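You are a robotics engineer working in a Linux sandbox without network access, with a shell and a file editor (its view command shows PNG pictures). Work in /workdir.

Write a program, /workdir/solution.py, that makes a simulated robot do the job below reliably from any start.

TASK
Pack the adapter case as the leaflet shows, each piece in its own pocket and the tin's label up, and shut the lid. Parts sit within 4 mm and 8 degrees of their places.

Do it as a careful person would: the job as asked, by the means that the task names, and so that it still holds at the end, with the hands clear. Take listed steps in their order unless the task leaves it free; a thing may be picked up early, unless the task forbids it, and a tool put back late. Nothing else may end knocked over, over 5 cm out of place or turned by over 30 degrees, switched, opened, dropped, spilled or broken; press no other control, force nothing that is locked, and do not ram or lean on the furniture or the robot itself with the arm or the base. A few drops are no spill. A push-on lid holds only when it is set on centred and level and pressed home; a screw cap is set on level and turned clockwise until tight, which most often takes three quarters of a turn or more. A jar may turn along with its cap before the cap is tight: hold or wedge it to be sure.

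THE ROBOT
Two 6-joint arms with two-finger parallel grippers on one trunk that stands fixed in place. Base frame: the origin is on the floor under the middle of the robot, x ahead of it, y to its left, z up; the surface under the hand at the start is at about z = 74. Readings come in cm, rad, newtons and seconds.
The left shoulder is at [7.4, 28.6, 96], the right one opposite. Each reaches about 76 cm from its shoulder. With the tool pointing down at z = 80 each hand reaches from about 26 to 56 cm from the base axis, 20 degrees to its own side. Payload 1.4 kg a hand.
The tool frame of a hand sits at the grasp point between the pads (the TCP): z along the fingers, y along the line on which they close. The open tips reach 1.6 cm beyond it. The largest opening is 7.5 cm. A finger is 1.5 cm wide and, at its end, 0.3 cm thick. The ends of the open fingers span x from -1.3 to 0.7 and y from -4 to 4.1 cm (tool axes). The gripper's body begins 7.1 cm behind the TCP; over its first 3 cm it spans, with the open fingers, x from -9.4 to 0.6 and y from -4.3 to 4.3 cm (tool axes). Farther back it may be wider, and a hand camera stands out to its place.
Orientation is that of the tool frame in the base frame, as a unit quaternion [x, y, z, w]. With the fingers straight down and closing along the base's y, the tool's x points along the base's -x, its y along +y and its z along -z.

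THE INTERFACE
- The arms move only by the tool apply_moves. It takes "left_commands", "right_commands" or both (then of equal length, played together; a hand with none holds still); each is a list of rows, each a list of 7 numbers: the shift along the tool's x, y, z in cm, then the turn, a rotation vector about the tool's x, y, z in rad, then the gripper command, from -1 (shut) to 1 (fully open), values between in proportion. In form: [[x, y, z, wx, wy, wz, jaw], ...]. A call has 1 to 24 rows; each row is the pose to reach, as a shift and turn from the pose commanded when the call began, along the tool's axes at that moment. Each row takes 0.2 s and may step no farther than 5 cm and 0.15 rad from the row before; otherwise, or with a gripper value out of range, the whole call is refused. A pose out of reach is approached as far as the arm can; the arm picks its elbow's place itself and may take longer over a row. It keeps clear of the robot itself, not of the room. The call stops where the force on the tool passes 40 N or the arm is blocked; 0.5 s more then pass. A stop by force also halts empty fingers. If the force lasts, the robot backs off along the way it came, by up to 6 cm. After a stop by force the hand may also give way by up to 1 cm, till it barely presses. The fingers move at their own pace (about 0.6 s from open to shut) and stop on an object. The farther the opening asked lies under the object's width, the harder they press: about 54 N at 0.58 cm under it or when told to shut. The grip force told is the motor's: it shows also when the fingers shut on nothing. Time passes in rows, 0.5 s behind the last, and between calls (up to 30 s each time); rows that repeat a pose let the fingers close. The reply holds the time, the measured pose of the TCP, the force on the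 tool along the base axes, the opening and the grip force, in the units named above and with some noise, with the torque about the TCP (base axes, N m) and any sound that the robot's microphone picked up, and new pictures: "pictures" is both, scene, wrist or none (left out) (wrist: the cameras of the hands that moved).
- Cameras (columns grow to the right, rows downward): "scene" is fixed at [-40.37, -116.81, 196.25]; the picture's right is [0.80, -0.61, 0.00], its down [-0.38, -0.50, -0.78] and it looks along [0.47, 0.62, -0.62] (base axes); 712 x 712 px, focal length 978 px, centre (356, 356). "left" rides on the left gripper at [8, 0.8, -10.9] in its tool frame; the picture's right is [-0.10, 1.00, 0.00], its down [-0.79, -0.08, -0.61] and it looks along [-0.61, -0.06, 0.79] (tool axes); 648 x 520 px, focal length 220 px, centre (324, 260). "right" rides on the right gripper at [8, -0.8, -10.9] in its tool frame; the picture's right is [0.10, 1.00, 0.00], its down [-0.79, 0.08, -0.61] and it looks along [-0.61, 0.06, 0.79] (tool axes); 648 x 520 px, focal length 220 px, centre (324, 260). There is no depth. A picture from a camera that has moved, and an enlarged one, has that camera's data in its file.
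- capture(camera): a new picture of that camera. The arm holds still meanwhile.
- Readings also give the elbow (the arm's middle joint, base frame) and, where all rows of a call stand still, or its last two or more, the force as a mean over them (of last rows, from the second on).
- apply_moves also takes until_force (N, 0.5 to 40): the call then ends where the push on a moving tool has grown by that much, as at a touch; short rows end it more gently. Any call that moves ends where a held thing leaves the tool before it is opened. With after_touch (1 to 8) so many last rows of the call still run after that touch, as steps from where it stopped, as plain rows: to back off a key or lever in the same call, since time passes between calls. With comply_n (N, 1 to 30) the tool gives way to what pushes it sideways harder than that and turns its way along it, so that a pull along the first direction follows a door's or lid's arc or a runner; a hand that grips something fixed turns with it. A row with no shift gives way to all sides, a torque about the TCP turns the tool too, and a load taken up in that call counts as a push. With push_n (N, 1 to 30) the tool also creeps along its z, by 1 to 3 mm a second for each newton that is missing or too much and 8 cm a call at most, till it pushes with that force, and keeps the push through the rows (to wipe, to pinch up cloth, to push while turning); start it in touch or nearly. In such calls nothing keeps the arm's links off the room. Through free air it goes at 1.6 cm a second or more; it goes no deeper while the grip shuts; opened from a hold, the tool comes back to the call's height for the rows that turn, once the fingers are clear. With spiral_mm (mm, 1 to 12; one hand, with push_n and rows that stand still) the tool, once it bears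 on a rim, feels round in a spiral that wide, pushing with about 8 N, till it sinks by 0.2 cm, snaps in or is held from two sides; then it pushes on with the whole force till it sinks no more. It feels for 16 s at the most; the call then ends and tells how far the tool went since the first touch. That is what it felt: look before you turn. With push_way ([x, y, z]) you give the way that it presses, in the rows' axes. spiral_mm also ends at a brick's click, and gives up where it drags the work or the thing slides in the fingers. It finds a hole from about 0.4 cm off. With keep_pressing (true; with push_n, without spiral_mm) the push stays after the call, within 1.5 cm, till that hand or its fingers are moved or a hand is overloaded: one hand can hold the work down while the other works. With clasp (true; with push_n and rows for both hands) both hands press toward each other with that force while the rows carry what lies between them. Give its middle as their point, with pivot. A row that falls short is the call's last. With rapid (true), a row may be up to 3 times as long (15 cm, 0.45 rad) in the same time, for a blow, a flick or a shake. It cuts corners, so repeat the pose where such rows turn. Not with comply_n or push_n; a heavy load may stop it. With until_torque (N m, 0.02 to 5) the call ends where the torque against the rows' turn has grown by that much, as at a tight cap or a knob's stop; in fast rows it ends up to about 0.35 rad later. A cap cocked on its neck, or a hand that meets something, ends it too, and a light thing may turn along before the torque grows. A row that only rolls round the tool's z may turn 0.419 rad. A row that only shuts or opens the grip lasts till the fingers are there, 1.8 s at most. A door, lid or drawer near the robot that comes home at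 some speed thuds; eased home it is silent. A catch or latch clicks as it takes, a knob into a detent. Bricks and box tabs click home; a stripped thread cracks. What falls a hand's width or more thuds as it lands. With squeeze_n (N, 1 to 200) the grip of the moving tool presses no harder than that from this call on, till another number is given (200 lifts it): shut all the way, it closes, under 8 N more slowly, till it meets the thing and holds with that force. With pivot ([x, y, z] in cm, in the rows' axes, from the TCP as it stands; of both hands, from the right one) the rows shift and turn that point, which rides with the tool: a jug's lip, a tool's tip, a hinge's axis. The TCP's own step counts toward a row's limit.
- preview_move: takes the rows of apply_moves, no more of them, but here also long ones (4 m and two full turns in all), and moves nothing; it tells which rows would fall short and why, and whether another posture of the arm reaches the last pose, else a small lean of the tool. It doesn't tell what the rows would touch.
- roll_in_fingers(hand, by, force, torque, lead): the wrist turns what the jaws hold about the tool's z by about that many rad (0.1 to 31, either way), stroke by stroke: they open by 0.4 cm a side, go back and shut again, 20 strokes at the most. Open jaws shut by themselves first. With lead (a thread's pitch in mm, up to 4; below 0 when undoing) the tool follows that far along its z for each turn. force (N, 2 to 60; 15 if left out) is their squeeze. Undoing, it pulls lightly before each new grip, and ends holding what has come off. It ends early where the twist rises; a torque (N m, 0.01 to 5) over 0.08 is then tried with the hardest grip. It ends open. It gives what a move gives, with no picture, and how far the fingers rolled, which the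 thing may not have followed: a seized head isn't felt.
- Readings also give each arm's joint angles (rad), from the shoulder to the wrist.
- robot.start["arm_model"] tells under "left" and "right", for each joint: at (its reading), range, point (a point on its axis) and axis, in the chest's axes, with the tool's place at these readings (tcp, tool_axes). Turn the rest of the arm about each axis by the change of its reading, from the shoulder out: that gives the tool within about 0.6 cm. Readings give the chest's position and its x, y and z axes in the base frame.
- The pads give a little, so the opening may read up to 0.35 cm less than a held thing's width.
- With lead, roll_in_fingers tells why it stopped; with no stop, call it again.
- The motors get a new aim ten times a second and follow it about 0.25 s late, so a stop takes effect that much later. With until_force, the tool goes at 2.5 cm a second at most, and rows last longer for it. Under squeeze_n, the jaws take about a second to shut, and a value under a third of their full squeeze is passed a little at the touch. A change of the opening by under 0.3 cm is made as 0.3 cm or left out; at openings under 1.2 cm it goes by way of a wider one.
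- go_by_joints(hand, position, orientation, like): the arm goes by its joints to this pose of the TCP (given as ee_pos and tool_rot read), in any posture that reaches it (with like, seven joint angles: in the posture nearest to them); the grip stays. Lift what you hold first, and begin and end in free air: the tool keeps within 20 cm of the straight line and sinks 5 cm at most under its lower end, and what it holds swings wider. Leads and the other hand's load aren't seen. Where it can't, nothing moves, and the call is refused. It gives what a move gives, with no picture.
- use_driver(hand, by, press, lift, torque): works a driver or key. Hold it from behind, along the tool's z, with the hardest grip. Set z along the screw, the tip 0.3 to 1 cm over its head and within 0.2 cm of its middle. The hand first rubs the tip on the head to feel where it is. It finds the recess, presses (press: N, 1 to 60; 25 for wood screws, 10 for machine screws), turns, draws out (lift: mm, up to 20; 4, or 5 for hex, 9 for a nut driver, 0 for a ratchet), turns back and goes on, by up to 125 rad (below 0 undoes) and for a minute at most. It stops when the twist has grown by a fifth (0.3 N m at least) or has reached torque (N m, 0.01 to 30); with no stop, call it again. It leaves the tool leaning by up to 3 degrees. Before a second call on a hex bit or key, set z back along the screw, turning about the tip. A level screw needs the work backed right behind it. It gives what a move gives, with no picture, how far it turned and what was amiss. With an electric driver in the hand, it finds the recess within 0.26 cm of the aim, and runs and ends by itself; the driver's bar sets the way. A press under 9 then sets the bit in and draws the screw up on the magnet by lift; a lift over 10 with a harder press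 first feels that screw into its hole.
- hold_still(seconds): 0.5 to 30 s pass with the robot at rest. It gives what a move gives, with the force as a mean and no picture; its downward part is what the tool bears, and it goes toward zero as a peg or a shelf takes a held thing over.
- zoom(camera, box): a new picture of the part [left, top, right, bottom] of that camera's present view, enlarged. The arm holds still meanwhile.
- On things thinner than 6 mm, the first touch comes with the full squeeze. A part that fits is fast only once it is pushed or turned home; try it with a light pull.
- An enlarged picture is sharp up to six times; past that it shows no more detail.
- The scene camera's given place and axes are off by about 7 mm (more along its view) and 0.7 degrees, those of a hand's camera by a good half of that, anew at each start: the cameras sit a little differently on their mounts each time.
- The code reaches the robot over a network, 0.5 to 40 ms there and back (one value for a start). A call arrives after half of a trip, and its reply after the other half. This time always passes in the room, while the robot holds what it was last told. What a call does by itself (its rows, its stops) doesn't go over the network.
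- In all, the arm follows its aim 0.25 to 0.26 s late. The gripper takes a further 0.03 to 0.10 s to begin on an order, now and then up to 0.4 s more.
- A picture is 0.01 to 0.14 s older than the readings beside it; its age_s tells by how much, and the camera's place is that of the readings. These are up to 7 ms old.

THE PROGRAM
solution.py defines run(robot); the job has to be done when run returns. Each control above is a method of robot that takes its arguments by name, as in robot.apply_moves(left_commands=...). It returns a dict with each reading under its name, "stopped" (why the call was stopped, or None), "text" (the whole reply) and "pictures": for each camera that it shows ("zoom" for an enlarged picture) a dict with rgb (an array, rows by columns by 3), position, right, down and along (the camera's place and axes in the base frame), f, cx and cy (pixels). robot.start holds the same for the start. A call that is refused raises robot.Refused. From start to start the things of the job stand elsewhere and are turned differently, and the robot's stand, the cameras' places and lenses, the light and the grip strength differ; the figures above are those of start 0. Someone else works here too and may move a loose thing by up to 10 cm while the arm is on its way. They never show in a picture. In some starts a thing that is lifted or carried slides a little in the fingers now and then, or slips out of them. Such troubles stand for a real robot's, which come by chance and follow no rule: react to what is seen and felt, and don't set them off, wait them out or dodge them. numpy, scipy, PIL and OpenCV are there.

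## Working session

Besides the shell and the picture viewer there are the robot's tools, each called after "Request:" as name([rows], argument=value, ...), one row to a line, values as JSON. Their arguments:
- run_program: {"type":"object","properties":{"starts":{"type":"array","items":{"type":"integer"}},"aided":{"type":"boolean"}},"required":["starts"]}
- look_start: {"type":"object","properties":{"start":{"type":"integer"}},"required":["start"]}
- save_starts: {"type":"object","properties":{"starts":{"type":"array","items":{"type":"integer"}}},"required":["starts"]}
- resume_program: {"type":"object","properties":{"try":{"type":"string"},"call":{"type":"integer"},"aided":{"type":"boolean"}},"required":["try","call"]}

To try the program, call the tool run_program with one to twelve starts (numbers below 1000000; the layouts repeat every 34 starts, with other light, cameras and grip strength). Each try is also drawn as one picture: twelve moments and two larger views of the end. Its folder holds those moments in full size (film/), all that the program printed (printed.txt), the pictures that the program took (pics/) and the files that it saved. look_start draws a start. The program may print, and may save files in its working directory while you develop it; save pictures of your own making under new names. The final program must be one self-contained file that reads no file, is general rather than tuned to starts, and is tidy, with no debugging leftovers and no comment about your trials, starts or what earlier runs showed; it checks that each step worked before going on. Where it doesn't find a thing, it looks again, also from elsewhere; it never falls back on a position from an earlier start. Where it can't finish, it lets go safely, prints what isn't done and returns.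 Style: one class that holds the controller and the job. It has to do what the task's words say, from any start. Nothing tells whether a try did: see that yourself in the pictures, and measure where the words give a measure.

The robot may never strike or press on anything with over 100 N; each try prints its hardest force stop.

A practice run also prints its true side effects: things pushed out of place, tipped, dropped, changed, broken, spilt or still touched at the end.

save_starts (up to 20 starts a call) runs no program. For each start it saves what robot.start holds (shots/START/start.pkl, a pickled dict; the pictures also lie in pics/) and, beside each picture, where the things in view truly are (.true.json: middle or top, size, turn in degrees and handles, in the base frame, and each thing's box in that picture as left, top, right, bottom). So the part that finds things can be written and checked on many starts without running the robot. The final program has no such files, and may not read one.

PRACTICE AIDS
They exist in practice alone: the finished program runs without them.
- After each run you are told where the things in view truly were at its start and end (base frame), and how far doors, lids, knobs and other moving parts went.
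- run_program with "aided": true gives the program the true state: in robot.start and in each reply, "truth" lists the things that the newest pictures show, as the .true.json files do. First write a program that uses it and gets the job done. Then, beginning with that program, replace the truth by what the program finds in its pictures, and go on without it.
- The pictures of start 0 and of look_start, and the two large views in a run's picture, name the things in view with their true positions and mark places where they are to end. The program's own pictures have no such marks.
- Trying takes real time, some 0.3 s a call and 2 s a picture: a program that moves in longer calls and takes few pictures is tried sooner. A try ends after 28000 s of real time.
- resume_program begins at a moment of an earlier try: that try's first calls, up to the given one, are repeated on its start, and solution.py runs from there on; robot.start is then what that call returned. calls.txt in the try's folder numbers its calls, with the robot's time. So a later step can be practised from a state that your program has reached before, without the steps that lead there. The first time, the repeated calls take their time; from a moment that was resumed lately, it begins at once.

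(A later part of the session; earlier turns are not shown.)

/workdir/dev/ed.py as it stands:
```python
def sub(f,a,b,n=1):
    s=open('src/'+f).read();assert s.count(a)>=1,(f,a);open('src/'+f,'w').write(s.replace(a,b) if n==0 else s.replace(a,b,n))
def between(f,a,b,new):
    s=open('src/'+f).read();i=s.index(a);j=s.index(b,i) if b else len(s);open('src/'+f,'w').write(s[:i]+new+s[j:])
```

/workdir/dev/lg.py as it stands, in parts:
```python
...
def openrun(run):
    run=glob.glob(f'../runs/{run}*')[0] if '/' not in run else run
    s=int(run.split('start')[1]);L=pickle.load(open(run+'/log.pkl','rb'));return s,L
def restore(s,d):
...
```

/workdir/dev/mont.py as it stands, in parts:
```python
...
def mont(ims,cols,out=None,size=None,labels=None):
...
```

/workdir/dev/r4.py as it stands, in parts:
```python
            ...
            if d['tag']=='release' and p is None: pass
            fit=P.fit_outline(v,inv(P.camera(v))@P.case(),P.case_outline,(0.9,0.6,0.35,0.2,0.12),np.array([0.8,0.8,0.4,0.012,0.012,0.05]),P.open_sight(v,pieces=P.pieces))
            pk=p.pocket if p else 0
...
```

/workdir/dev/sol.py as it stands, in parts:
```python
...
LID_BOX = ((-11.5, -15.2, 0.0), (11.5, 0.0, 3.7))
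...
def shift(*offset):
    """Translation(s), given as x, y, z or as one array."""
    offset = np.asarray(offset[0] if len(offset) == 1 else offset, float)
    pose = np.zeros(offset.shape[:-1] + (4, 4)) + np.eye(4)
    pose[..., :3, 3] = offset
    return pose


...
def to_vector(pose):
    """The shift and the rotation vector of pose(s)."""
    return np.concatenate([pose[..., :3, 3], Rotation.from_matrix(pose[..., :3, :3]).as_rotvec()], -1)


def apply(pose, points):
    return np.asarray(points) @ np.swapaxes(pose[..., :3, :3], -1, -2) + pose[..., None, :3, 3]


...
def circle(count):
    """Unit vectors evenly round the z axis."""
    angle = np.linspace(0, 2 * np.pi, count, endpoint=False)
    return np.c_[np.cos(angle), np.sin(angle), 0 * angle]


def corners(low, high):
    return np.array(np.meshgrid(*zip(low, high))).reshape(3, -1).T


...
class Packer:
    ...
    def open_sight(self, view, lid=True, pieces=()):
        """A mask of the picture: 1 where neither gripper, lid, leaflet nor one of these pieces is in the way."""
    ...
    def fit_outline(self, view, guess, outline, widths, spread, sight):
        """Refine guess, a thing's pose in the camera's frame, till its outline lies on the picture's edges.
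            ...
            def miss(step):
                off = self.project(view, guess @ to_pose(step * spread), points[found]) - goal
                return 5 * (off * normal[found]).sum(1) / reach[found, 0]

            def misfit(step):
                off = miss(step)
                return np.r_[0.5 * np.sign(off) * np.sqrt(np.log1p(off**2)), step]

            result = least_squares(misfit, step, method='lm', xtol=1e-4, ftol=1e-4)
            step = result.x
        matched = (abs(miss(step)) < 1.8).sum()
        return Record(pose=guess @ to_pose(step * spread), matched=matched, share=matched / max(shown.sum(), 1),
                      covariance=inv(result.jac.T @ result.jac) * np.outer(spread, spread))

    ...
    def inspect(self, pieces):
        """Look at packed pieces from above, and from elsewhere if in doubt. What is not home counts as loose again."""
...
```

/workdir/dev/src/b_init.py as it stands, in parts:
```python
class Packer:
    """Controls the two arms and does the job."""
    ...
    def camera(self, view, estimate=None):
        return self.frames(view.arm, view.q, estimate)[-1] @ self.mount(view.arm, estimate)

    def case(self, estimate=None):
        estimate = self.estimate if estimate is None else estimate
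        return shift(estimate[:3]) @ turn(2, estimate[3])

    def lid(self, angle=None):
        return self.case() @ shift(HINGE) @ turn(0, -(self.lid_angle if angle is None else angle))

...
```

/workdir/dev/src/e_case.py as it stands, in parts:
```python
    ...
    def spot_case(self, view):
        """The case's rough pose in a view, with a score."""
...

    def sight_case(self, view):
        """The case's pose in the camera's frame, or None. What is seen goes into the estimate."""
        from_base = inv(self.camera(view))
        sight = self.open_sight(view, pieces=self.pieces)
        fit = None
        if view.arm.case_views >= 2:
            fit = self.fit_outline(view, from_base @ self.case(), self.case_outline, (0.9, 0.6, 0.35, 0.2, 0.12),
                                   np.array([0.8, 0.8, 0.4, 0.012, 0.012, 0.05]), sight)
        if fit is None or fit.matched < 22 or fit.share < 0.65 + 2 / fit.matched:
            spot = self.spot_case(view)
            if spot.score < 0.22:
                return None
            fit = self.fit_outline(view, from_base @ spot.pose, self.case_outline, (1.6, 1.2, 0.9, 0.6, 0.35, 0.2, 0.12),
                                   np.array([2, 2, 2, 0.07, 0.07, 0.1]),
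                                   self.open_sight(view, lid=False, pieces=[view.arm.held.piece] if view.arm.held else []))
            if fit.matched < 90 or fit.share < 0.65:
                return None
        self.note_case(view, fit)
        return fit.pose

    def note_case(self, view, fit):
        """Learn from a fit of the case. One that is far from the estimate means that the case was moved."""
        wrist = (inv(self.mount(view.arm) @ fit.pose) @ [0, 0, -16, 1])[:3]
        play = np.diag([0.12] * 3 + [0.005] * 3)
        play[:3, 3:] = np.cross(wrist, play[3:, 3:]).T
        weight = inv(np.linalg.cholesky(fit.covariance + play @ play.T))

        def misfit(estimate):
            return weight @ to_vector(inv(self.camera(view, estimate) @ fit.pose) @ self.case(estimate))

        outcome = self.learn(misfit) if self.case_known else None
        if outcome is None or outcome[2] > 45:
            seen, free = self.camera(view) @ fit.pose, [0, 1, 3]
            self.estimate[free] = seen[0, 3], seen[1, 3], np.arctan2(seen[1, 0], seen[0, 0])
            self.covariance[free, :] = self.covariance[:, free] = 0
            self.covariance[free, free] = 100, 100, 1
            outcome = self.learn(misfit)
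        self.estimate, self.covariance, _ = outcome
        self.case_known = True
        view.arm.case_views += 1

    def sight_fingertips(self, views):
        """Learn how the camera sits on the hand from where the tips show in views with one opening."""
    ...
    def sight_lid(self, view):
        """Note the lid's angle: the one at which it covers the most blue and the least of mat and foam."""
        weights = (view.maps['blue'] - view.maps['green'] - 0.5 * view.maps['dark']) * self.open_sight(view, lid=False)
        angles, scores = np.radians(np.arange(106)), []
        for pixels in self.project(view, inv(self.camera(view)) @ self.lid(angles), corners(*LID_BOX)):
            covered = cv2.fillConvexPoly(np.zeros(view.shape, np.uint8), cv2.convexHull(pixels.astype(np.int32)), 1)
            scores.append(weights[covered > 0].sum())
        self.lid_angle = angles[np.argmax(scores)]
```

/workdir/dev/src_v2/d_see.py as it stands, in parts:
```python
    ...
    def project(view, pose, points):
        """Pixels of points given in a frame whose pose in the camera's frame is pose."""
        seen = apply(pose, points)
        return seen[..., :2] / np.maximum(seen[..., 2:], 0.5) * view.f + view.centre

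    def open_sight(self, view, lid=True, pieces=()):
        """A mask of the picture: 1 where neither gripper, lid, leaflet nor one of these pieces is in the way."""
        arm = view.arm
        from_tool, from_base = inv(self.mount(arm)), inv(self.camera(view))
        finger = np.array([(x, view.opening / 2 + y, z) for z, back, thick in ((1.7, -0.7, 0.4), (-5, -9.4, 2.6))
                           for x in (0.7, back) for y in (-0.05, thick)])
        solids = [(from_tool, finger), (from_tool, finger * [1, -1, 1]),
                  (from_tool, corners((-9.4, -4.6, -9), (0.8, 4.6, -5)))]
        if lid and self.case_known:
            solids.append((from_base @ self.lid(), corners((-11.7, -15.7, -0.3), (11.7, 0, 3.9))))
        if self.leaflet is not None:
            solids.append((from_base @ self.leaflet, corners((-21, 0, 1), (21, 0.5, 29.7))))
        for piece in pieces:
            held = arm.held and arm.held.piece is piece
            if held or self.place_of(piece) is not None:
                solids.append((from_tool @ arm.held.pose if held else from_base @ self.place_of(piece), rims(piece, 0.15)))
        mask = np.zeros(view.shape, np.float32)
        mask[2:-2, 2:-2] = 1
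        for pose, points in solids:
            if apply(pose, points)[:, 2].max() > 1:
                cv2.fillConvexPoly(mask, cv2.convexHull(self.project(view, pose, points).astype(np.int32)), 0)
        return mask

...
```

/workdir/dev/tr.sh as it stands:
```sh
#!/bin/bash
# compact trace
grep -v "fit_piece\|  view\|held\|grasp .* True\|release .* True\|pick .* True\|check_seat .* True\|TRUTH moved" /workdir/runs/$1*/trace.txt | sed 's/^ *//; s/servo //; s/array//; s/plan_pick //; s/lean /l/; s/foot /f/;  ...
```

```bash
cd /workdir; dev/tr.sh 021_start12 | grep -v "^seat\|place .* True" | cut -c1-200 | tail -n +70 | grep -v "^\[ *-\?[0-9]" | head -70; grep -n "view" runs/021_start12/trace.txt | sed -n 20,50p | tr '\n' ';' | sed 's/  */ /g'; cat dev/lg.py
```

```text
['red sleeve'] ('right', 'tilt 22', ([ 54.9, -14.8, 77. ])) 0.2s
['yellow sleeve'] ('left', 'tilt 29', ([ 28. , -24.5, 77. ])) 0.2s
sight_piece ['yellow sleeve'] False 1.2s
pick ['yellow sleeve'] False 29.6s
sight_case [] False 0.3s
pick_out ['yellow sleeve'] True 5.1s
search ['yellow sleeve'] True 20.3s
['yellow sleeve'] ('left', 'tilt 8', ([ 26.8, -17.9, 77.1])) 0.3s
['purple sleeve'] ('left', 'tilt 8', ([ 35.9, -12.6, 77. ])) 0.2s
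['blue sleeve'] None 0.1s
plan_lid [] ('left', 10, 10, np.float64(11.57)) 0.5s
sight_lid [] (None, np.float64(67.0)) 0.0s
swing_lid [] True 28.7s
['blue sleeve'] ('right', 'tilt 0', ([33.9, 2.1, 77. ])) 0.5s
set_down ['right'] True 19.3s
plan_lid [] ('left', 13, 13, np.float64(14.57)) 0.6s
sight_lid [] (None, np.float64(103.0)) 0.1s
swing_lid [] True 32.1s
fetch_from_behind_lid ['blue sleeve'] True 107.4s
['blue sleeve'] ('left', 'tilt 0', ([26., 5., 77.])) 0.3s
slow route 3.8
['first adapter'] ('right', 'tilt 29', ([ 49.4, -13.4, 78.6])) 0.2s
['second adapter'] ('left', 'tilt 0', ([23.1, -3.6, 78.6])) 0.3s
['tin'] ('left', 'tilt 0', ([24.3, 24.9, 76.7])) 0.3s
sight_case [] False 0.4s
sits_home ['tin'] False 1.4s
inspect [] True 10.6s
['small ring'] ('left', 'tilt 22', ([45.7, 20. , 76.5])) 0.2s
sight_case [] False 0.5s
['small hub'] ('left', 'tilt 29', ([66.2, 29.7, 77.7])) 0.1s
sight_case [] False 0.3s
sight_over_pocket ['left'] None 1.2s
place ['left'] False 11.7s
find_case_again ['left'] True 6.6s
sight_case [] False 0.2s
sight_over_pocket ['left'] None 1.3s
place ['left'] False 8.0s
find_case_again ['left'] True 7.5s
sight_case [] False 0.3s
sight_over_pocket ['left'] None 1.4s
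place ['left'] False 10.3s
find_case_again ['left'] True 8.2s
sight_case [] False 0.3s
sight_over_pocket ['left'] None 1.7s
place ['left'] False 8.0s
find_case_again ['left'] True 7.7s
sight_case [] False 0.3s
sight_over_pocket ['left'] None 1.5s
place ['left'] False 9.0s
find_case_again ['left'] True 8.4s
sight_case [] False 0.3s
sight_over_pocket ['left'] None 1.5s
place ['left'] False 9.3s
find_case_again ['left'] True 9.6s
sight_case [] False 0.3s
sight_over_pocket ['left'] None 1.4s
place ['left'] False 9.0s
find_case_again ['left'] True 7.4s
sight_case [] False 0.2s
sight_over_pocket ['left'] None 1.3s
place ['left'] False 7.6s
find_case_again ['left'] True 9.9s
sight_case [] False 0.3s
sight_over_pocket ['left'] None 1.5s
place ['left'] False 10.3s
find_case_again ['left'] True 8.2s
sight_case [] False 0.3s
sight_over_pocket ['left'] None 1.5s
place ['left'] False 10.8s
find_case_again ['left'] True 6.7s
60: view 19 pick small ring left 107.2;63: view 20 pick small ring left 109.1;66: view 21 check_hold small ring left 112.6;71: view 22 place small ring left 116.3;75: view 23 place small ring left 123.4;79: view 24 wide small ring left 129.5;81: view 25 place small ring left 134.1;85: view 26 place small ring left 141.1;89: view 27 wide small ring left 147.3;91: view 28 place small ring left 151.7;95: view 29 place small ring left 159.0;99: view 30 wide small ring left 165.4;101: view 31 place small ring left 170.1;105: view 32 place small ring left 177.3;109: view 33 wide small ring left 181.7;111: view 34 place small ring left 184.7;115: view 35 place small ring left 191.6;119: view 36 wide small ring left 197.9;121: view 37 place small ring left 202.3;125: view 38 place small ring left 209.3;129: view 39 wide small ring left 215.7;131: view 40 place small ring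 left 220.3;136: view 41 wide small ring left 224.1;138: view 42 place small ring left 227.5;142: view 43 place small ring left 234.6;146: view 44 wide small ring left 240.4;148: view 45 place small ring left 244.5;152: view 46 place small ring left 251.4;156: view 47 wide small ring left 256.8;158: view 48 place small ring left 261.0;162: view 49 place small ring left 268.1;from off import *
import sys,copy
def openrun(run):
    run=glob.glob(f'../runs/{run}*')[0] if '/' not in run else run
    s=int(run.split('start')[1]);L=pickle.load(open(run+'/log.pkl','rb'));return s,L
def restore(s,d):
    P=Packer(R(start=pickle.load(open(f'../shots/{s%34}/start.pkl','rb'))));P.log=lambda *a:None
    arm=P.arms[d['arm']=='right'];arm.mount=d['mount'];arm.home,arm.home_point=d['home'];arm.q=d['q'];arm.opening=d['opening'];arm.gain=d['gain']
    P.estimate=d['est'].copy();P.covariance=d['cov'].copy();P.leaflet=d['leaflet'];P.lid_angle=d['lid'];P.case_known=d['known'];arm.case_views=3*d['known']
    old=hasattr(d['pieces'][0],'bore')
    for p,o in zip(P.pieces,d['pieces']): p.pose,p.seat=[None if x is None else x@shift(0,0,p.half*old) for x in (o.pose,o.seat)]
    by={p.name:p for p in P.pieces}
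    if d['held']: arm.held=R(piece=by[d['held'][0]],pose=d['held'][1]@shift(0,0,by[d['held'][0]].half*old))
    raw=cv2.imdecode(d['png'],1);v=P.develop(arm,np.split(raw,raw.shape[1]//648,1),d['f'],d['centre']);v.raw=raw
    return P,v,by.get(d['piece'])
def draw(P,v,im,pose,outline,col=(0,0,255)):
    for e in outline(inv(pose)[:3,3]):
        for u in P.project(v,pose,e.points):
            if abs(u).max()<5000: cv2.circle(im,tuple(np.round(u).astype(int)),2,col,-1)
def show(items,cols=4,size=(432,347),out='m0.png',over=True):
    ims=[];lab=[]
    for run,ks in items:
        s,L=openrun(run)
        for k in ks:
            d=L[k];P,v,p=restore(s,d);im=v.raw[...,::-1].copy();fb=inv(P.camera(v))
            if over:
                if P.case_known: draw(P,v,im,fb@P.case(),P.case_outline,(255,0,255))
                for q in P.pieces:
                    pose=inv(P.mount(v.arm))@v.arm.held.pose if v.arm.held and v.arm.held.piece is q else None if P.place_of(q) is None else fb@P.place_of(q)
                    if pose is not None and (q is p or p is None): draw(P,v,im,pose,lambda e:P.piece_outline(q,e))
            ims.append(im);lab.append(f"{s}:{k} {d['tag']} {d['piece']}")
    mont(ims,cols,out,size,lab)
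if __name__=='__main__':
    a=sys.argv[1:];kw={}
    if a[0]=='-n': kw['over']=False;a=a[1:]
    if a[0]=='-w': kw.update(cols=2,size=(864,347));a=a[1:]
    if a[0]=='-b': kw.update(cols=3,size=(600,481));a=a[1:]
    show([(r,eval('np.r_['+k+']')) for r,k in zip(a[::2],a[1::2])],**kw)
```

```bash
cd /workdir/dev; python lg.py -b 021_start12 22,23,25,26,28,29
```

```text
(no output)
```

View /workdir/dev/m0.png

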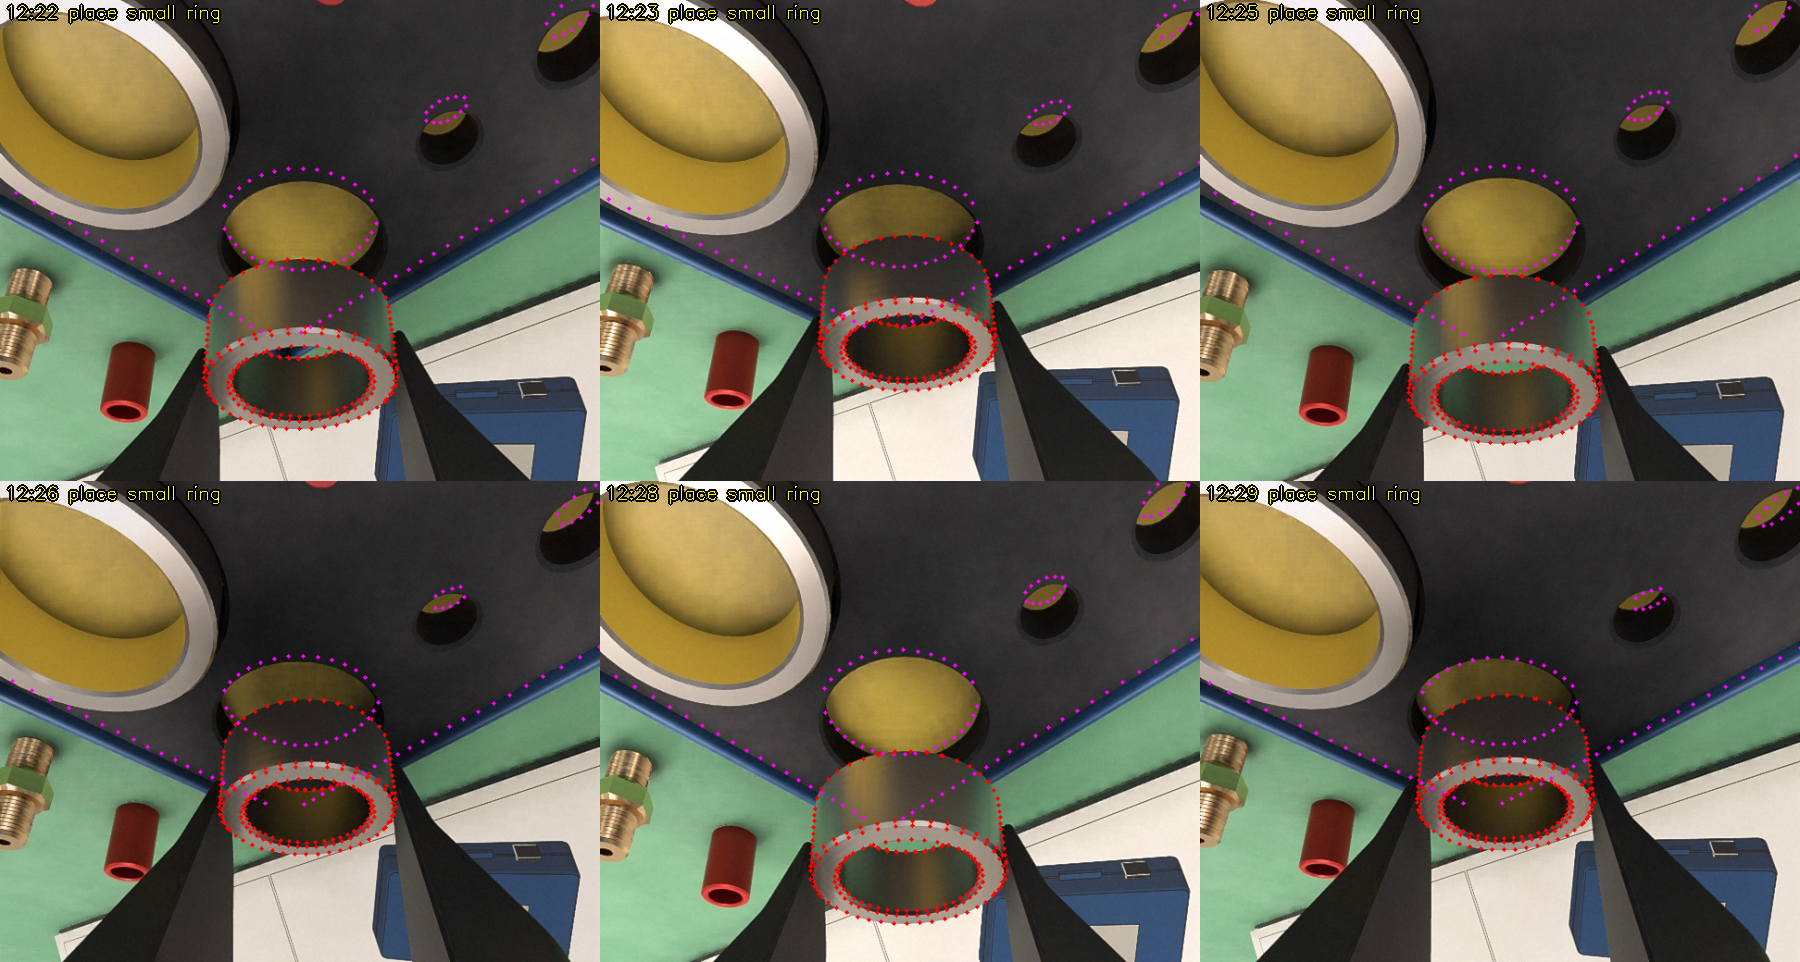

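```bash
cd /workdir/dev; cat r4.py; cat > s1.py <<'E'
from lg import *
import inspect,textwrap,sol
src=textwrap.dedent(inspect.getsource(Packer.fit_outline)).replace("    matched = (abs","    self.dbg=(edges,cuts,shown,found,abs(miss(step))<1.8,peak,pixels,goal)\n    matched = (abs")
ns=dict(vars(sol));exec(src,ns);Packer.fit_outline=ns['fit_outline']
s,L=openrun(sys.argv[1]);ims=[];lab=[]
for k in eval('np.r_['+sys.argv[2]+']'):
    P,v,p=restore(s,L[k]);fb=inv(P.camera(v));sight=P.open_sight(v,pieces=P.pieces)
    fit=P.fit_outline(v,fb@P.case(),P.case_outline,(0.9,0.6,0.35,0.2,0.12),np.array([0.8,0.8,0.4,0.012,0.012,0.05]),sight)
    edges,cuts,shown,found,ok,peak,pix,goal=P.dbg;m=np.zeros(len(shown),bool);m[np.nonzero(found)[0][ok]]=1
    print(k,fit.matched,'%.2f'%fit.share,[(e.contrast[:3],int(a.sum()),int(b.sum()),int(c.sum())) for e,a,b,c in zip(edges,np.split(shown,cuts),np.split(found,cuts),np.split(m,cuts)) if a.any()])
    im=(v.raw[...,::-1]*(0.6+0.4*sight[...,None])).astype(np.uint8).copy()
    for u,a,b,c in zip(pix,shown,found,m):
        if a: cv2.circle(im,tuple(np.round(u).astype(int)),3,(0,255,0) if c else (0,255,255) if b else (0,0,255),-1)
    ims.append(im);lab.append(str(k))
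mont(ims,3,'m0.png',(600,481),lab)
E
python s1.py 021_start12 22,23,26
```

```text
from lg import *
for run in sys.argv[1:]:
    s,L=openrun(run);o=[]
    for k,d in enumerate(L):
        if d['tag'] in('place','release'):
            P,v,p=restore(s,d)
            if d['tag']=='release' and p is None: pass
            fit=P.fit_outline(v,inv(P.camera(v))@P.case(),P.case_outline,(0.9,0.6,0.35,0.2,0.12),np.array([0.8,0.8,0.4,0.012,0.012,0.05]),P.open_sight(v,pieces=P.pieces))
            pk=p.pocket if p else 0
            J=np.c_[np.eye(3),-np.cross(np.r_[POCKETS[pk,:2],2.3],np.eye(3)).T]
            sd=np.sqrt(np.diag(J@fit.covariance@J.T))
            o.append((k,fit.matched,round(fit.share,2),sd.round(2)))
    print(run,len(o),'matched pct',np.percentile([x[1] for x in o],[10,50]),'share',np.percentile([x[2] for x in o],[10,50]))
    print('; '.join('%d %d %.2f %s'%x for x in o if x[1]<60 or x[2]<0.7))
22 76 1.00 [('yel', 7, 7, 7), ('yel', 14, 14, 14), ('yel', 7, 7, 7), ('yel', 6, 6, 6), ('yel', 6, 6, 6), ('yel', 6, 6, 6), ('bri', 2, 2, 2), ('blu', 14, 14, 14), ('blu', 14, 14, 14)]
23 0 0.00 []
26 0 0.00 []
```

View /workdir/dev/m0.png

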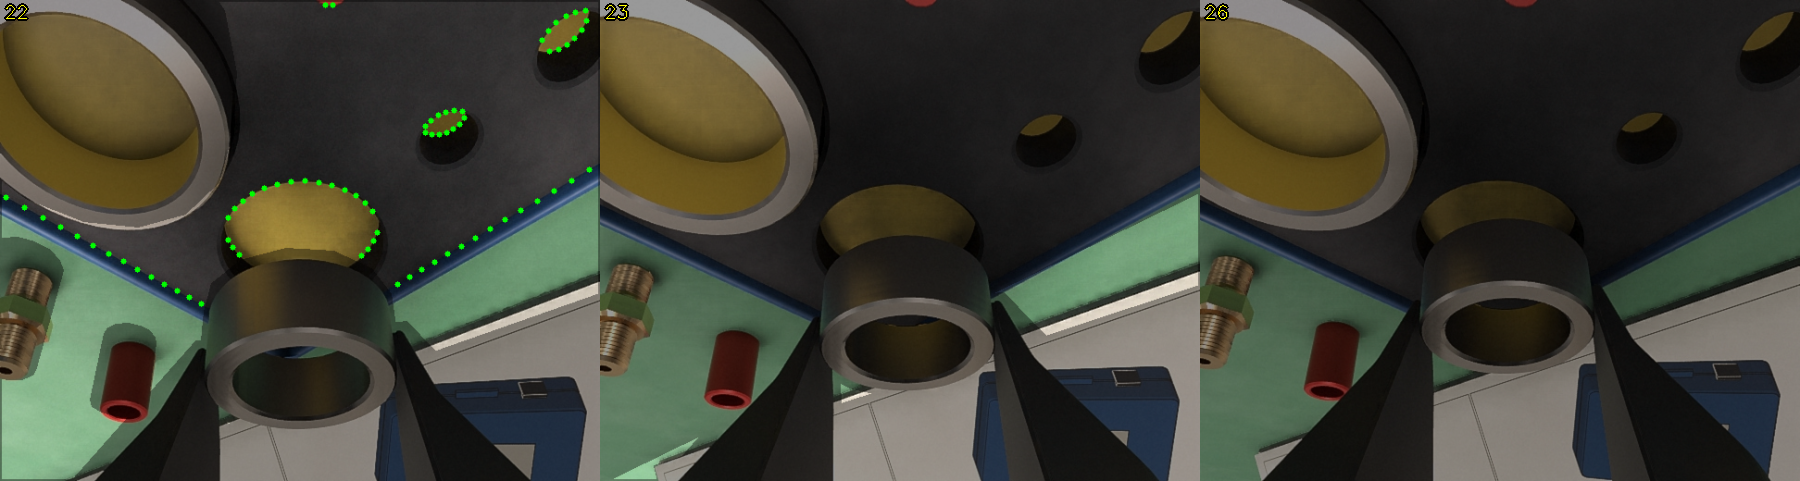

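```bash
cd /workdir/dev; cat ed.py; python - <<'E'
from ed import *
sub('d_see.py','''    def open_sight(self, view, lid=True, pieces=()):''','''    def silhouette(self, view, pose, points):
        """A mask of what the convex solid round these points covers; its part behind the camera is cut off."""
        seen = apply(pose, points)
        ahead, behind = seen[seen[:, 2] > 1, None], seen[seen[:, 2] <= 1]
        cut = ahead + (behind - ahead) * (1 - ahead[..., 2:]) / (behind - ahead)[..., 2:]
        pixels = self.project(view, np.eye(4), np.concatenate([ahead, cut], 1).reshape(-1, 3))
        mask = np.zeros(view.shape, np.uint8)
        if len(pixels):
            cv2.fillConvexPoly(mask, cv2.convexHull(pixels.astype(np.int32)), 1)
        return mask > 0

    def open_sight(self, view, lid=True, pieces=()):''')
sub('d_see.py','''            if apply(pose, points)[:, 2].max() > 1:
                cv2.fillConvexPoly(mask, cv2.convexHull(self.project(view, pose, points).astype(np.int32)), 0)
''','''            mask[self.silhouette(view, pose, points)] = 0
''')
between('e_case.py','''        angles, scores = np.radians(np.arange(106)), []''','''        self.lid_angle = angles[np.argmax(scores)]''','''        angles = np.radians(np.arange(106))
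        scores = [weights[self.silhouette(view, lid, corners(*LID_BOX))].sum() for lid in inv(self.camera(view)) @ self.lid(angles)]
''')
sub('e_case.py','covariance\n\n\n    def sight_lid','covariance\n\n    def sight_lid')
E
tail -9 src/e_case.py; ./build.sh hook_log.py; python s1.py 021_start12 22,23,26; python r4.py 021_start12 021_start2 021_start19
```

```text
def sub(f,a,b,n=1):
    s=open('src/'+f).read();assert s.count(a)>=1,(f,a);open('src/'+f,'w').write(s.replace(a,b) if n==0 else s.replace(a,b,n))
def between(f,a,b,new):
    s=open('src/'+f).read();i=s.index(a);j=s.index(b,i) if b else len(s);open('src/'+f,'w').write(s[:i]+new+s[j:])
        if misfit < 40:
            self.estimate, self.covariance = estimate, covariance

    def sight_lid(self, view):
        """Note the lid's angle: the one at which it covers the most blue and the least of mat and foam."""
        weights = (view.maps['blue'] - view.maps['green'] - 0.5 * view.maps['dark']) * self.open_sight(view, lid=False)
        angles = np.radians(np.arange(106))
        scores = [weights[self.silhouette(view, lid, corners(*LID_BOX))].sum() for lid in inv(self.camera(view)) @ self.lid(angles)]
        self.lid_angle = angles[np.argmax(scores)]
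1574 ../solution.py
22 76 1.00 [('yel', 7, 7, 7), ('yel', 14, 14, 14), ('yel', 7, 7, 7), ('yel', 6, 6, 6), ('yel', 6, 6, 6), ('yel', 6, 6, 6), ('bri', 2, 2, 2), ('blu', 14, 14, 14), ('blu', 14, 14, 14)]
23 69 0.99 [('yel', 4, 4, 4), ('yel', 14, 14, 14), ('yel', 5, 5, 5), ('yel', 4, 4, 4), ('yel', 6, 6, 6), ('yel', 5, 5, 5), ('bri', 4, 4, 4), ('blu', 14, 14, 14), ('blu', 14, 13, 13)]
26 61 0.97 [('yel', 2, 2, 2), ('yel', 13, 13, 13), ('yel', 5, 5, 5), ('yel', 4, 4, 4), ('yel', 6, 6, 6), ('yel', 5, 5, 5), ('bri', 4, 4, 4), ('blu', 11, 11, 11), ('blu', 13, 11, 11)]
021_start12 108 matched pct [14. 76.] share [0.97 1.  ]
16 45 0.88 [0.03 0.02 0.07]; 29 56 1.00 [0.03 0.03 0.03]; 32 58 0.97 [0.03 0.03 0.03]; 37 53 1.00 [0.03 0.04 0.04]; 38 45 0.98 [0.04 0.05 0.03]; 45 51 1.00 [0.03 0.04 0.04]; 63 56 0.98 [0.02 0.04 0.09]; 147 24 0.31 [0.04 0.03 0.09]; 153 32 0.91 [0.05 0.05 0.05]; 154 39 0.93 [0.04 0.03 0.05]; 155 35 1.00 [0.05 0.04 0.06]; 156 26 0.84 [0.05 0.04 0.05]; 157 13 1.00 [0.26 0.24 0.09]; 158 36 0.97 [0.37 0.29 0.33]; 162 14 1.00 [0.36 0.35 0.32]; 164 14 1.00 [0.37 0.34 0.32]; 166 16 1.00 [0.36 0.34 0.32]; 168 15 1.00 [0.37 0.34 0.32]; 170 15 1.00 [0.36 0.34 0.32]; 172 15 1.00 [0.37 0.35 0.32]; 174 14 1.00 [0.37 0.34 0.32]; 176 13 1.00 [0.36 0.34 0.32]; 178 14 1.00 [0.37 0.34 0.32]; 180 15 1.00 [0.37 0.35 0.32]; 182 15 1.00 [0.36 0.34 0.32]; 188 12 1.00 [0.37 0.35 0.32]; 190 14 1.00 [0.36 0.35 0.32]; 192 14 1.00 [0.36 0.34 0.32]; 194 13 1.00 [0.38 0.35 0.31]; 196 14 1.00 [0.36 0.34 0.32]; 198 15 1.00 [0.36 0.33 0.32]; 200 14 1.00 [0.37 0.34 0.32]; 202 14 1.00 [0.37 0.34 0.32]; 204 13 1.00 [0.36 0.35 0.32]; 206 13 1.00 [0.37 0.34 0.32]; 208 14 1.00 [0.36 0.34 0.32]
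021_start2 69 matched pct [54.6 89. ] share [0.97 1.  ]
38 55 1.00 [0.02 0.03 0.06]; 39 58 1.00 [0.02 0.03 0.05]; 40 55 1.00 [0.02 0.03 0.05]; 41 53 1.00 [0.02 0.03 0.06]; 42 57 1.00 [0.02 0.03 0.05]; 43 59 1.00 [0.01 0.03 0.05]; 44 57 1.00 [0.02 0.03 0.05]; 45 59 1.00 [0.01 0.03 0.05]; 46 59 1.00 [0.01 0.03 0.04]; 66 59 1.00 [0.04 0.03 0.09]; 68 41 1.00 [0.07 0.03 0.09]; 70 43 1.00 [0.05 0.04 0.09]; 130 53 1.00 [0.03 0.02 0.06]; 131 45 0.98 [0.03 0.03 0.06]; 132 43 0.91 [0.04 0.03 0.07]; 133 33 1.00 [0.11 0.05 0.15]
021_start19 64 matched pct [ 58.6 100. ] share [0.96 1.  ]
39 50 1.00 [0.03 0.05 0.04]; 40 53 1.00 [0.02 0.05 0.03]; 41 52 1.00 [0.02 0.05 0.03]; 42 40 1.00 [0.03 0.06 0.04]; 43 58 1.00 [0.02 0.04 0.03]; 106 53 0.83 [0.04 0.04 0.05]; 107 26 0.76 [0.08 0.08 0.12]
```

```bash
cd /workdir/dev; python s1.py 021_start12 147,157,162; cp m0.png m1.png; python s1.py 021_start19 106,107,42
```

```text
147 24 0.31 [('bri', 20, 8, 4), ('bri', 20, 11, 5), ('blu', 15, 12, 12), ('blu', 22, 5, 3)]
157 13 1.00 [('bri', 10, 10, 10), ('blu', 2, 2, 2), ('blu', 1, 1, 1)]
162 14 1.00 [('blu', 8, 8, 8), ('blu', 6, 6, 6)]
106 53 0.83 [('yel', 1, 0, 0), ('yel', 8, 6, 4), ('yel', 6, 6, 6), ('bri', 5, 5, 5), ('bri', 13, 13, 13), ('bri', 10, 10, 5), ('blu', 19, 19, 18), ('blu', 2, 2, 2)]
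107 26 0.76 [('bri', 5, 5, 5), ('bri', 10, 10, 4), ('blu', 19, 19, 17)]
42 40 1.00 [('yel', 5, 5, 5), ('yel', 6, 6, 6), ('yel', 5, 5, 5), ('yel', 5, 5, 5), ('blu', 7, 7, 7), ('blu', 12, 12, 12)]
```

View /workdir/dev/m1.png

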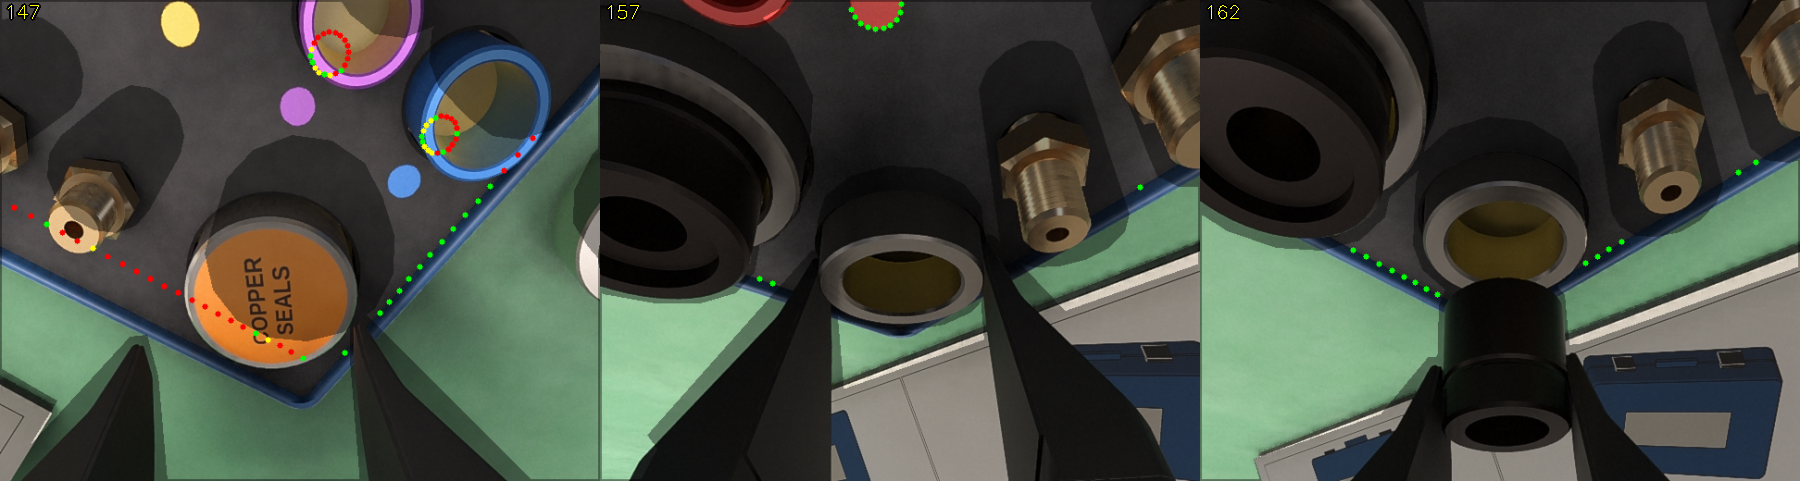

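View /workdir/dev/m0.png

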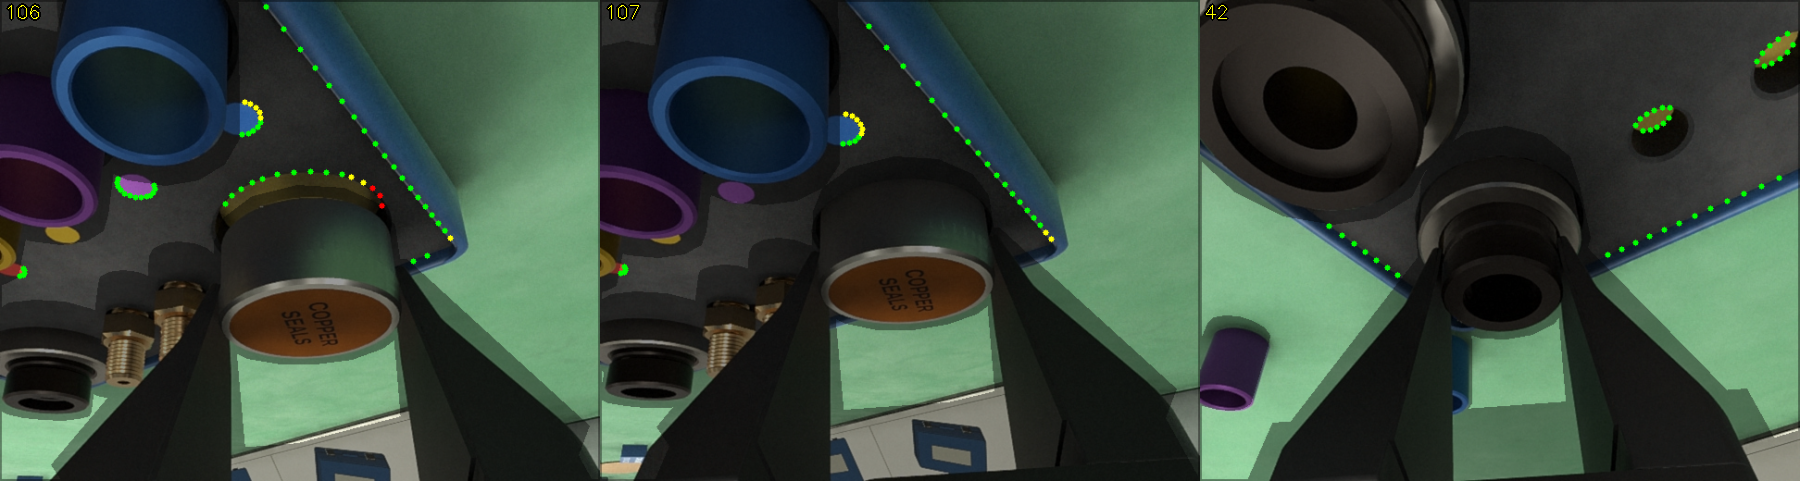

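```bash
cd /workdir/dev; grep -n -A22 "view 143 " ../runs/021_start12/trace.txt | cut -c1-120; python lg.py -b 021_start12 144,145,146; cp m0.png m1.png;  python s1.py 021_start12 144,145,146; python -c "
from lg import *
s,L=openrun('021_start12')
for k in range(143,150): print(k,L[k]['est'][:4].round(2),L[k]['q'].round(3))"
```

```text
562:  view 143 place tin left 861.3
563-   fit_piece ['tin'] 0.67 0.3s
564-     held [-0.01 -0.02  1.53] -0.6 op 5.11
565-     servo [-0.29  0.07] foot 2.50 lean 1.1 sc 0.67
566-  view 144 place tin left 867.1
567-   fit_piece ['tin'] 0.67 0.3s
568-     held [-0.01 -0.02  1.53] -0.7 op 5.11
569-     servo [-0.19 -0.04] foot 3.04 lean 0.8 sc 0.67
570-  view 145 place tin left 872.9
571-   fit_piece ['tin'] 0.67 0.3s
572-     held [ 0.   -0.02  1.53] -0.7 op 5.11
573-     servo [-0.13 -0.04] foot 2.90 lean 0.8 sc 0.67
574-  view 146 place tin left 878.8
575-   fit_piece ['tin'] 0.71 0.3s
576-     held [ 0.02 -0.01  1.5 ] -0.6 op 5.11
577-     servo [ 0.04 -0.02] foot 1.37 lean 0.8 sc 0.71
578-  view 147 release tin left 881.8
579-   sight_case [] False 0.4s
580-   fit_piece ['tin'] 0.13 0.3s
581-   fit_piece ['tin'] 0.27 0.3s
582-   fit_piece ['tin'] 0.13 0.3s
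583-     seat tin [ 0.14 -0.12  0.86] est lean 2.0 sc 0.13
584-   sits_home ['tin'] False 1.4s
144 76 0.99 [('yel', 4, 4, 4), ('bri', 12, 12, 12), ('bri', 20, 20, 20), ('bri', 20, 20, 20), ('blu', 10, 10, 9), ('blu', 11, 11, 11)]
145 78 1.00 [('yel', 6, 6, 6), ('bri', 12, 12, 12), ('bri', 20, 20, 20), ('bri', 20, 20, 20), ('blu', 9, 9, 9), ('blu', 11, 11, 11)]
146 66 0.99 [('bri', 10, 10, 10), ('bri', 20, 20, 20), ('bri', 20, 20, 20), ('blu', 10, 10, 9), ('blu', 7, 7, 7)]
143 [50.17  3.32 73.99  1.61] [0.29 1.16 0.74 1.13 1.52 0.97]
144 [50.18  3.32 73.99  1.61] [0.29 1.18 0.69 1.16 1.52 0.97]
145 [50.19  3.32 73.99  1.6 ] [0.29 1.19 0.67 1.17 1.52 0.97]
146 [50.21  3.31 73.99  1.6 ] [0.29 1.2  0.7  1.12 1.52 0.97]
147 [50.22  3.31 73.99  1.6 ] [0.29 1.18 0.6  1.18 1.52 0.97]
148 [50.22  3.31 73.99  1.6 ] [ 0.32  0.43  1.39  0.82  1.19 -0.67]
149 [50.23  3.3  73.99  1.6 ] [ 0.32  0.43  1.39  0.82  1.19 -0.67]
```

View /workdir/dev/m0.png

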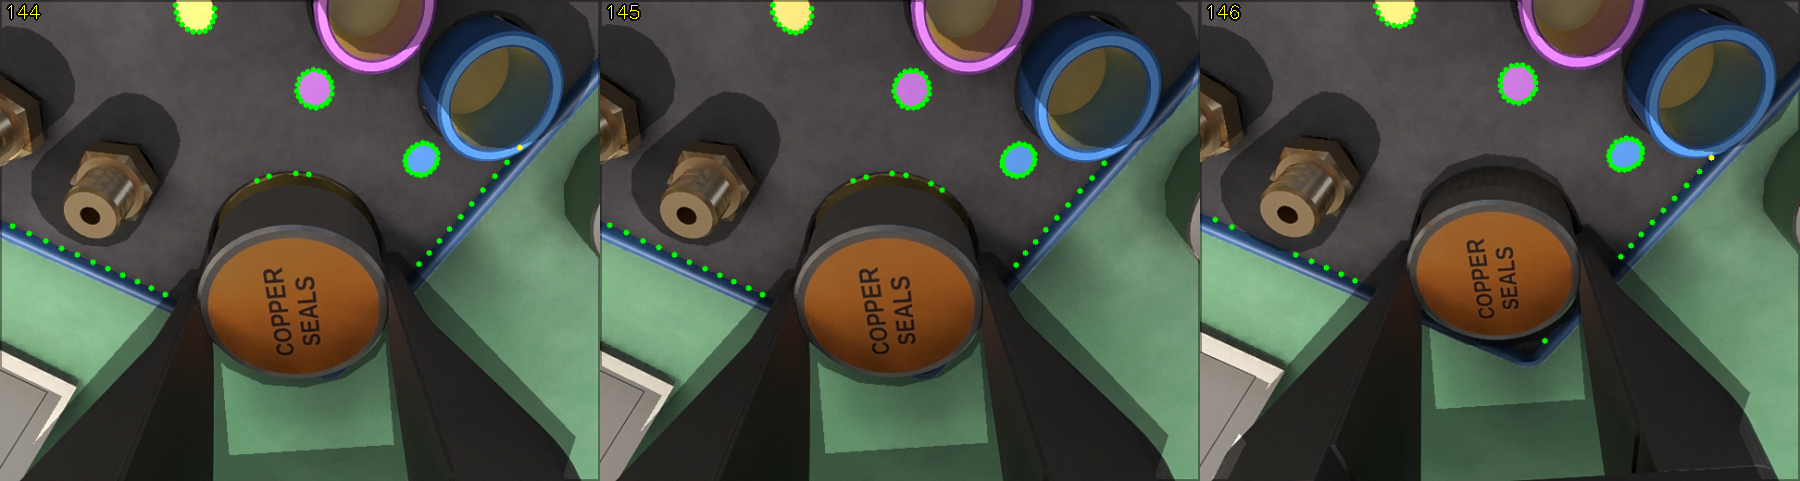

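```bash
cd /workdir/dev; python - <<'E'
from ed import *
between('e_case.py','''    def sight_case(self, view):''','''    def note_case(''','''    def sight_case(self, view):
        """The case's pose in the camera's frame, or None. What is seen goes into the estimate."""
        from_base, widths = inv(self.camera(view)), (1.6, 1.2, 0.9, 0.6, 0.35, 0.2, 0.12)
        if view.arm.case_views >= 2:
            sight = self.open_sight(view, pieces=self.pieces)
            for offset in (np.zeros(3), *1.3 * circle(6)):
                fit = self.fit_outline(view, from_base @ shift(offset) @ self.case(), self.case_outline, widths[2:],
                                       np.array([0.8, 0.8, 0.4, 0.012, 0.012, 0.05]), sight)
                if fit.matched >= (35 if offset.any() else 12) and fit.share > 0.65 + 3.5 / fit.matched:
                    return self.note_case(view, fit)
        spot = self.spot_case(view)
        if spot.score > 0.22:
            sight = self.open_sight(view, lid=False, pieces=[view.arm.held.piece] if view.arm.held else [])
            fit = self.fit_outline(view, from_base @ spot.pose, self.case_outline, widths, np.array([2, 2, 2, 0.07, 0.07, 0.1]), sight)
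            if fit.matched >= 90 and fit.share > 0.65:
                return self.note_case(view, fit)
        return None

''')
sub('e_case.py','''        view.arm.case_views += 1
''','''        view.arm.case_views += 1
        return fit.pose
''')
sub('e_case.py','"""Learn from a fit of the case. One that is far from the estimate means that the case was moved."""','"""Learn from a fit of the case and give its pose. If it is far from the estimate, the case was moved."""')
E
./build.sh hook_log.py; python - <<'E'
from lg import *
s,L=openrun('021_start12')
for k in (147,157,162,23):
    P,v,p=restore(s,L[k]);e=P.estimate.copy();c=P.camera(v);r=P.sight_case(v)
    print(k,r is not None and to_vector(inv(P.case(e))@c@r).round(2),(P.estimate-e)[:4].round(2))
E
cat q4.py; python q4.py "[16]"
```

```text
1573 ../solution.py
147 [-0.12 -1.41  0.32 -0.01  0.    0.  ] [ 1.26 -0.04 -0.    0.  ]
157 [-0.29 -0.22 -0.04  0.    0.    0.  ] [-0.  0. -0.  0.]
162 [-0.   -0.05  0.01 -0.    0.    0.01] [0. 0. 0. 0.]
23 [-0.36 -0.2  -0.05  0.    0.01  0.  ] [ 0.   -0.02 -0.   -0.  ]
from q3 import *
# feasibility of all picks and routes with true places
for s in eval(sys.argv[1]):
    P=world(s);o=[];t=time.time();slow=0
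    for a in P.arms: a.q=P.solve(a,shift(26,-44*a.side,100)@pointing_down(-0.6*a.side,0))
    def go(arm,pose,what):
        global slow
        ot=P.other(arm);pk=P.solve(ot,shift(26,-44*ot.side,100)@pointing_down(-0.6*ot.side,0))
        t=time.time()
        if norm(ot.q-pk)>0.01:
            if P.route(ot,pk) is None: o.append('NOPARK')
            ot.q=pk
        q0=arm.q;g=P.solve(arm,pose);r=P.route(arm,g);arm.q=g;slow=max(slow,time.time()-t)
        if r is None:
            o.append('NOROUTE-'+what)
            if len(sys.argv)>2:
                for q in (q0,g):
                    pts,rr=P.balls(arm,q,arm.opening if arm.held else (arm.jaw+1)*3.75,arm.held)
                    out={'table':pts[:,2]-TABLE,'case':box_gap(pts,P.case(),*CASE_BOX),'shelf':box_gap(pts,np.eye(4),*SHELF_BOX)-1.8,'leaf':99+rr if P.leaflet is None else box_gap(pts,P.leaflet,*LEAFLET_BOX)-1,'lid':P.lid_gap(pts,P.lid())}
                    for p in P.pieces:
                        if P.place_of(p) is not None: out[p.name]=piece_gap(pts,P.place_of(p),p)
                    res={k:(float((g_-rr).min().round(2)),int((g_-rr).argmin())) for k,g_ in out.items()}
                    print(q.round(2),P.frames(arm,q)[-1][:3,3].round(1),sorted(res.items(),key=lambda x:x[1][0])[:3],len(rr))
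    for i,p in enumerate(P.pieces):
        if p.pose is None: o.append('?');p.seat=P.pocket_pose(p);continue
        pl=P.plan_pick(p);tag=''
        if pl is None:
            P.lid_angle=LID_UPRIGHT;pl=P.plan_pick(p,False);tag='L'
        if pl is None: o.append('FAIL%d'%i)
        else:
            arm=pl.arm;arm.jaw=2*P.span(p,pl.pose)/7.5-1;go(arm,shift(0,0,3.2)@pl.tool,'pick%d'%i)
            grip=inv(pl.tool)@pl.pose;arm.held=R(piece=p,pose=grip);arm.opening=2*p.radius;p.pose=None
            m,tl=P.at_pocket(arm,p,inv(grip)[None])
            if np.isinf(m[0]) or tag: tag+='R'
            else: go(arm,shift(0,0,3.2)@tl[0],'place%d'%i)
            arm.held=None;arm.jaw=2*min(2*p.radius+0.5,7.5)/7.5-1
            o.append('%s%d%s'%(arm.name[0],round(np.degrees(np.arccos(-pl.tool[2,2]))),tag))
            if tag: arm.q=P.solve(arm,shift(26,-44*arm.side,100)@pointing_down(-0.6*arm.side,0))
        P.lid_angle=LID_OPEN;p.pose=None;p.seat=P.pocket_pose(p)
    print(s,' '.join(o),'%.0fs slow %.1f'%(time.time()-t,slow),flush=True)
16 l29 l15 l22 l15 l15 r44LR r15 r8 FAIL8 l15 l0 10s slow 3.1
```

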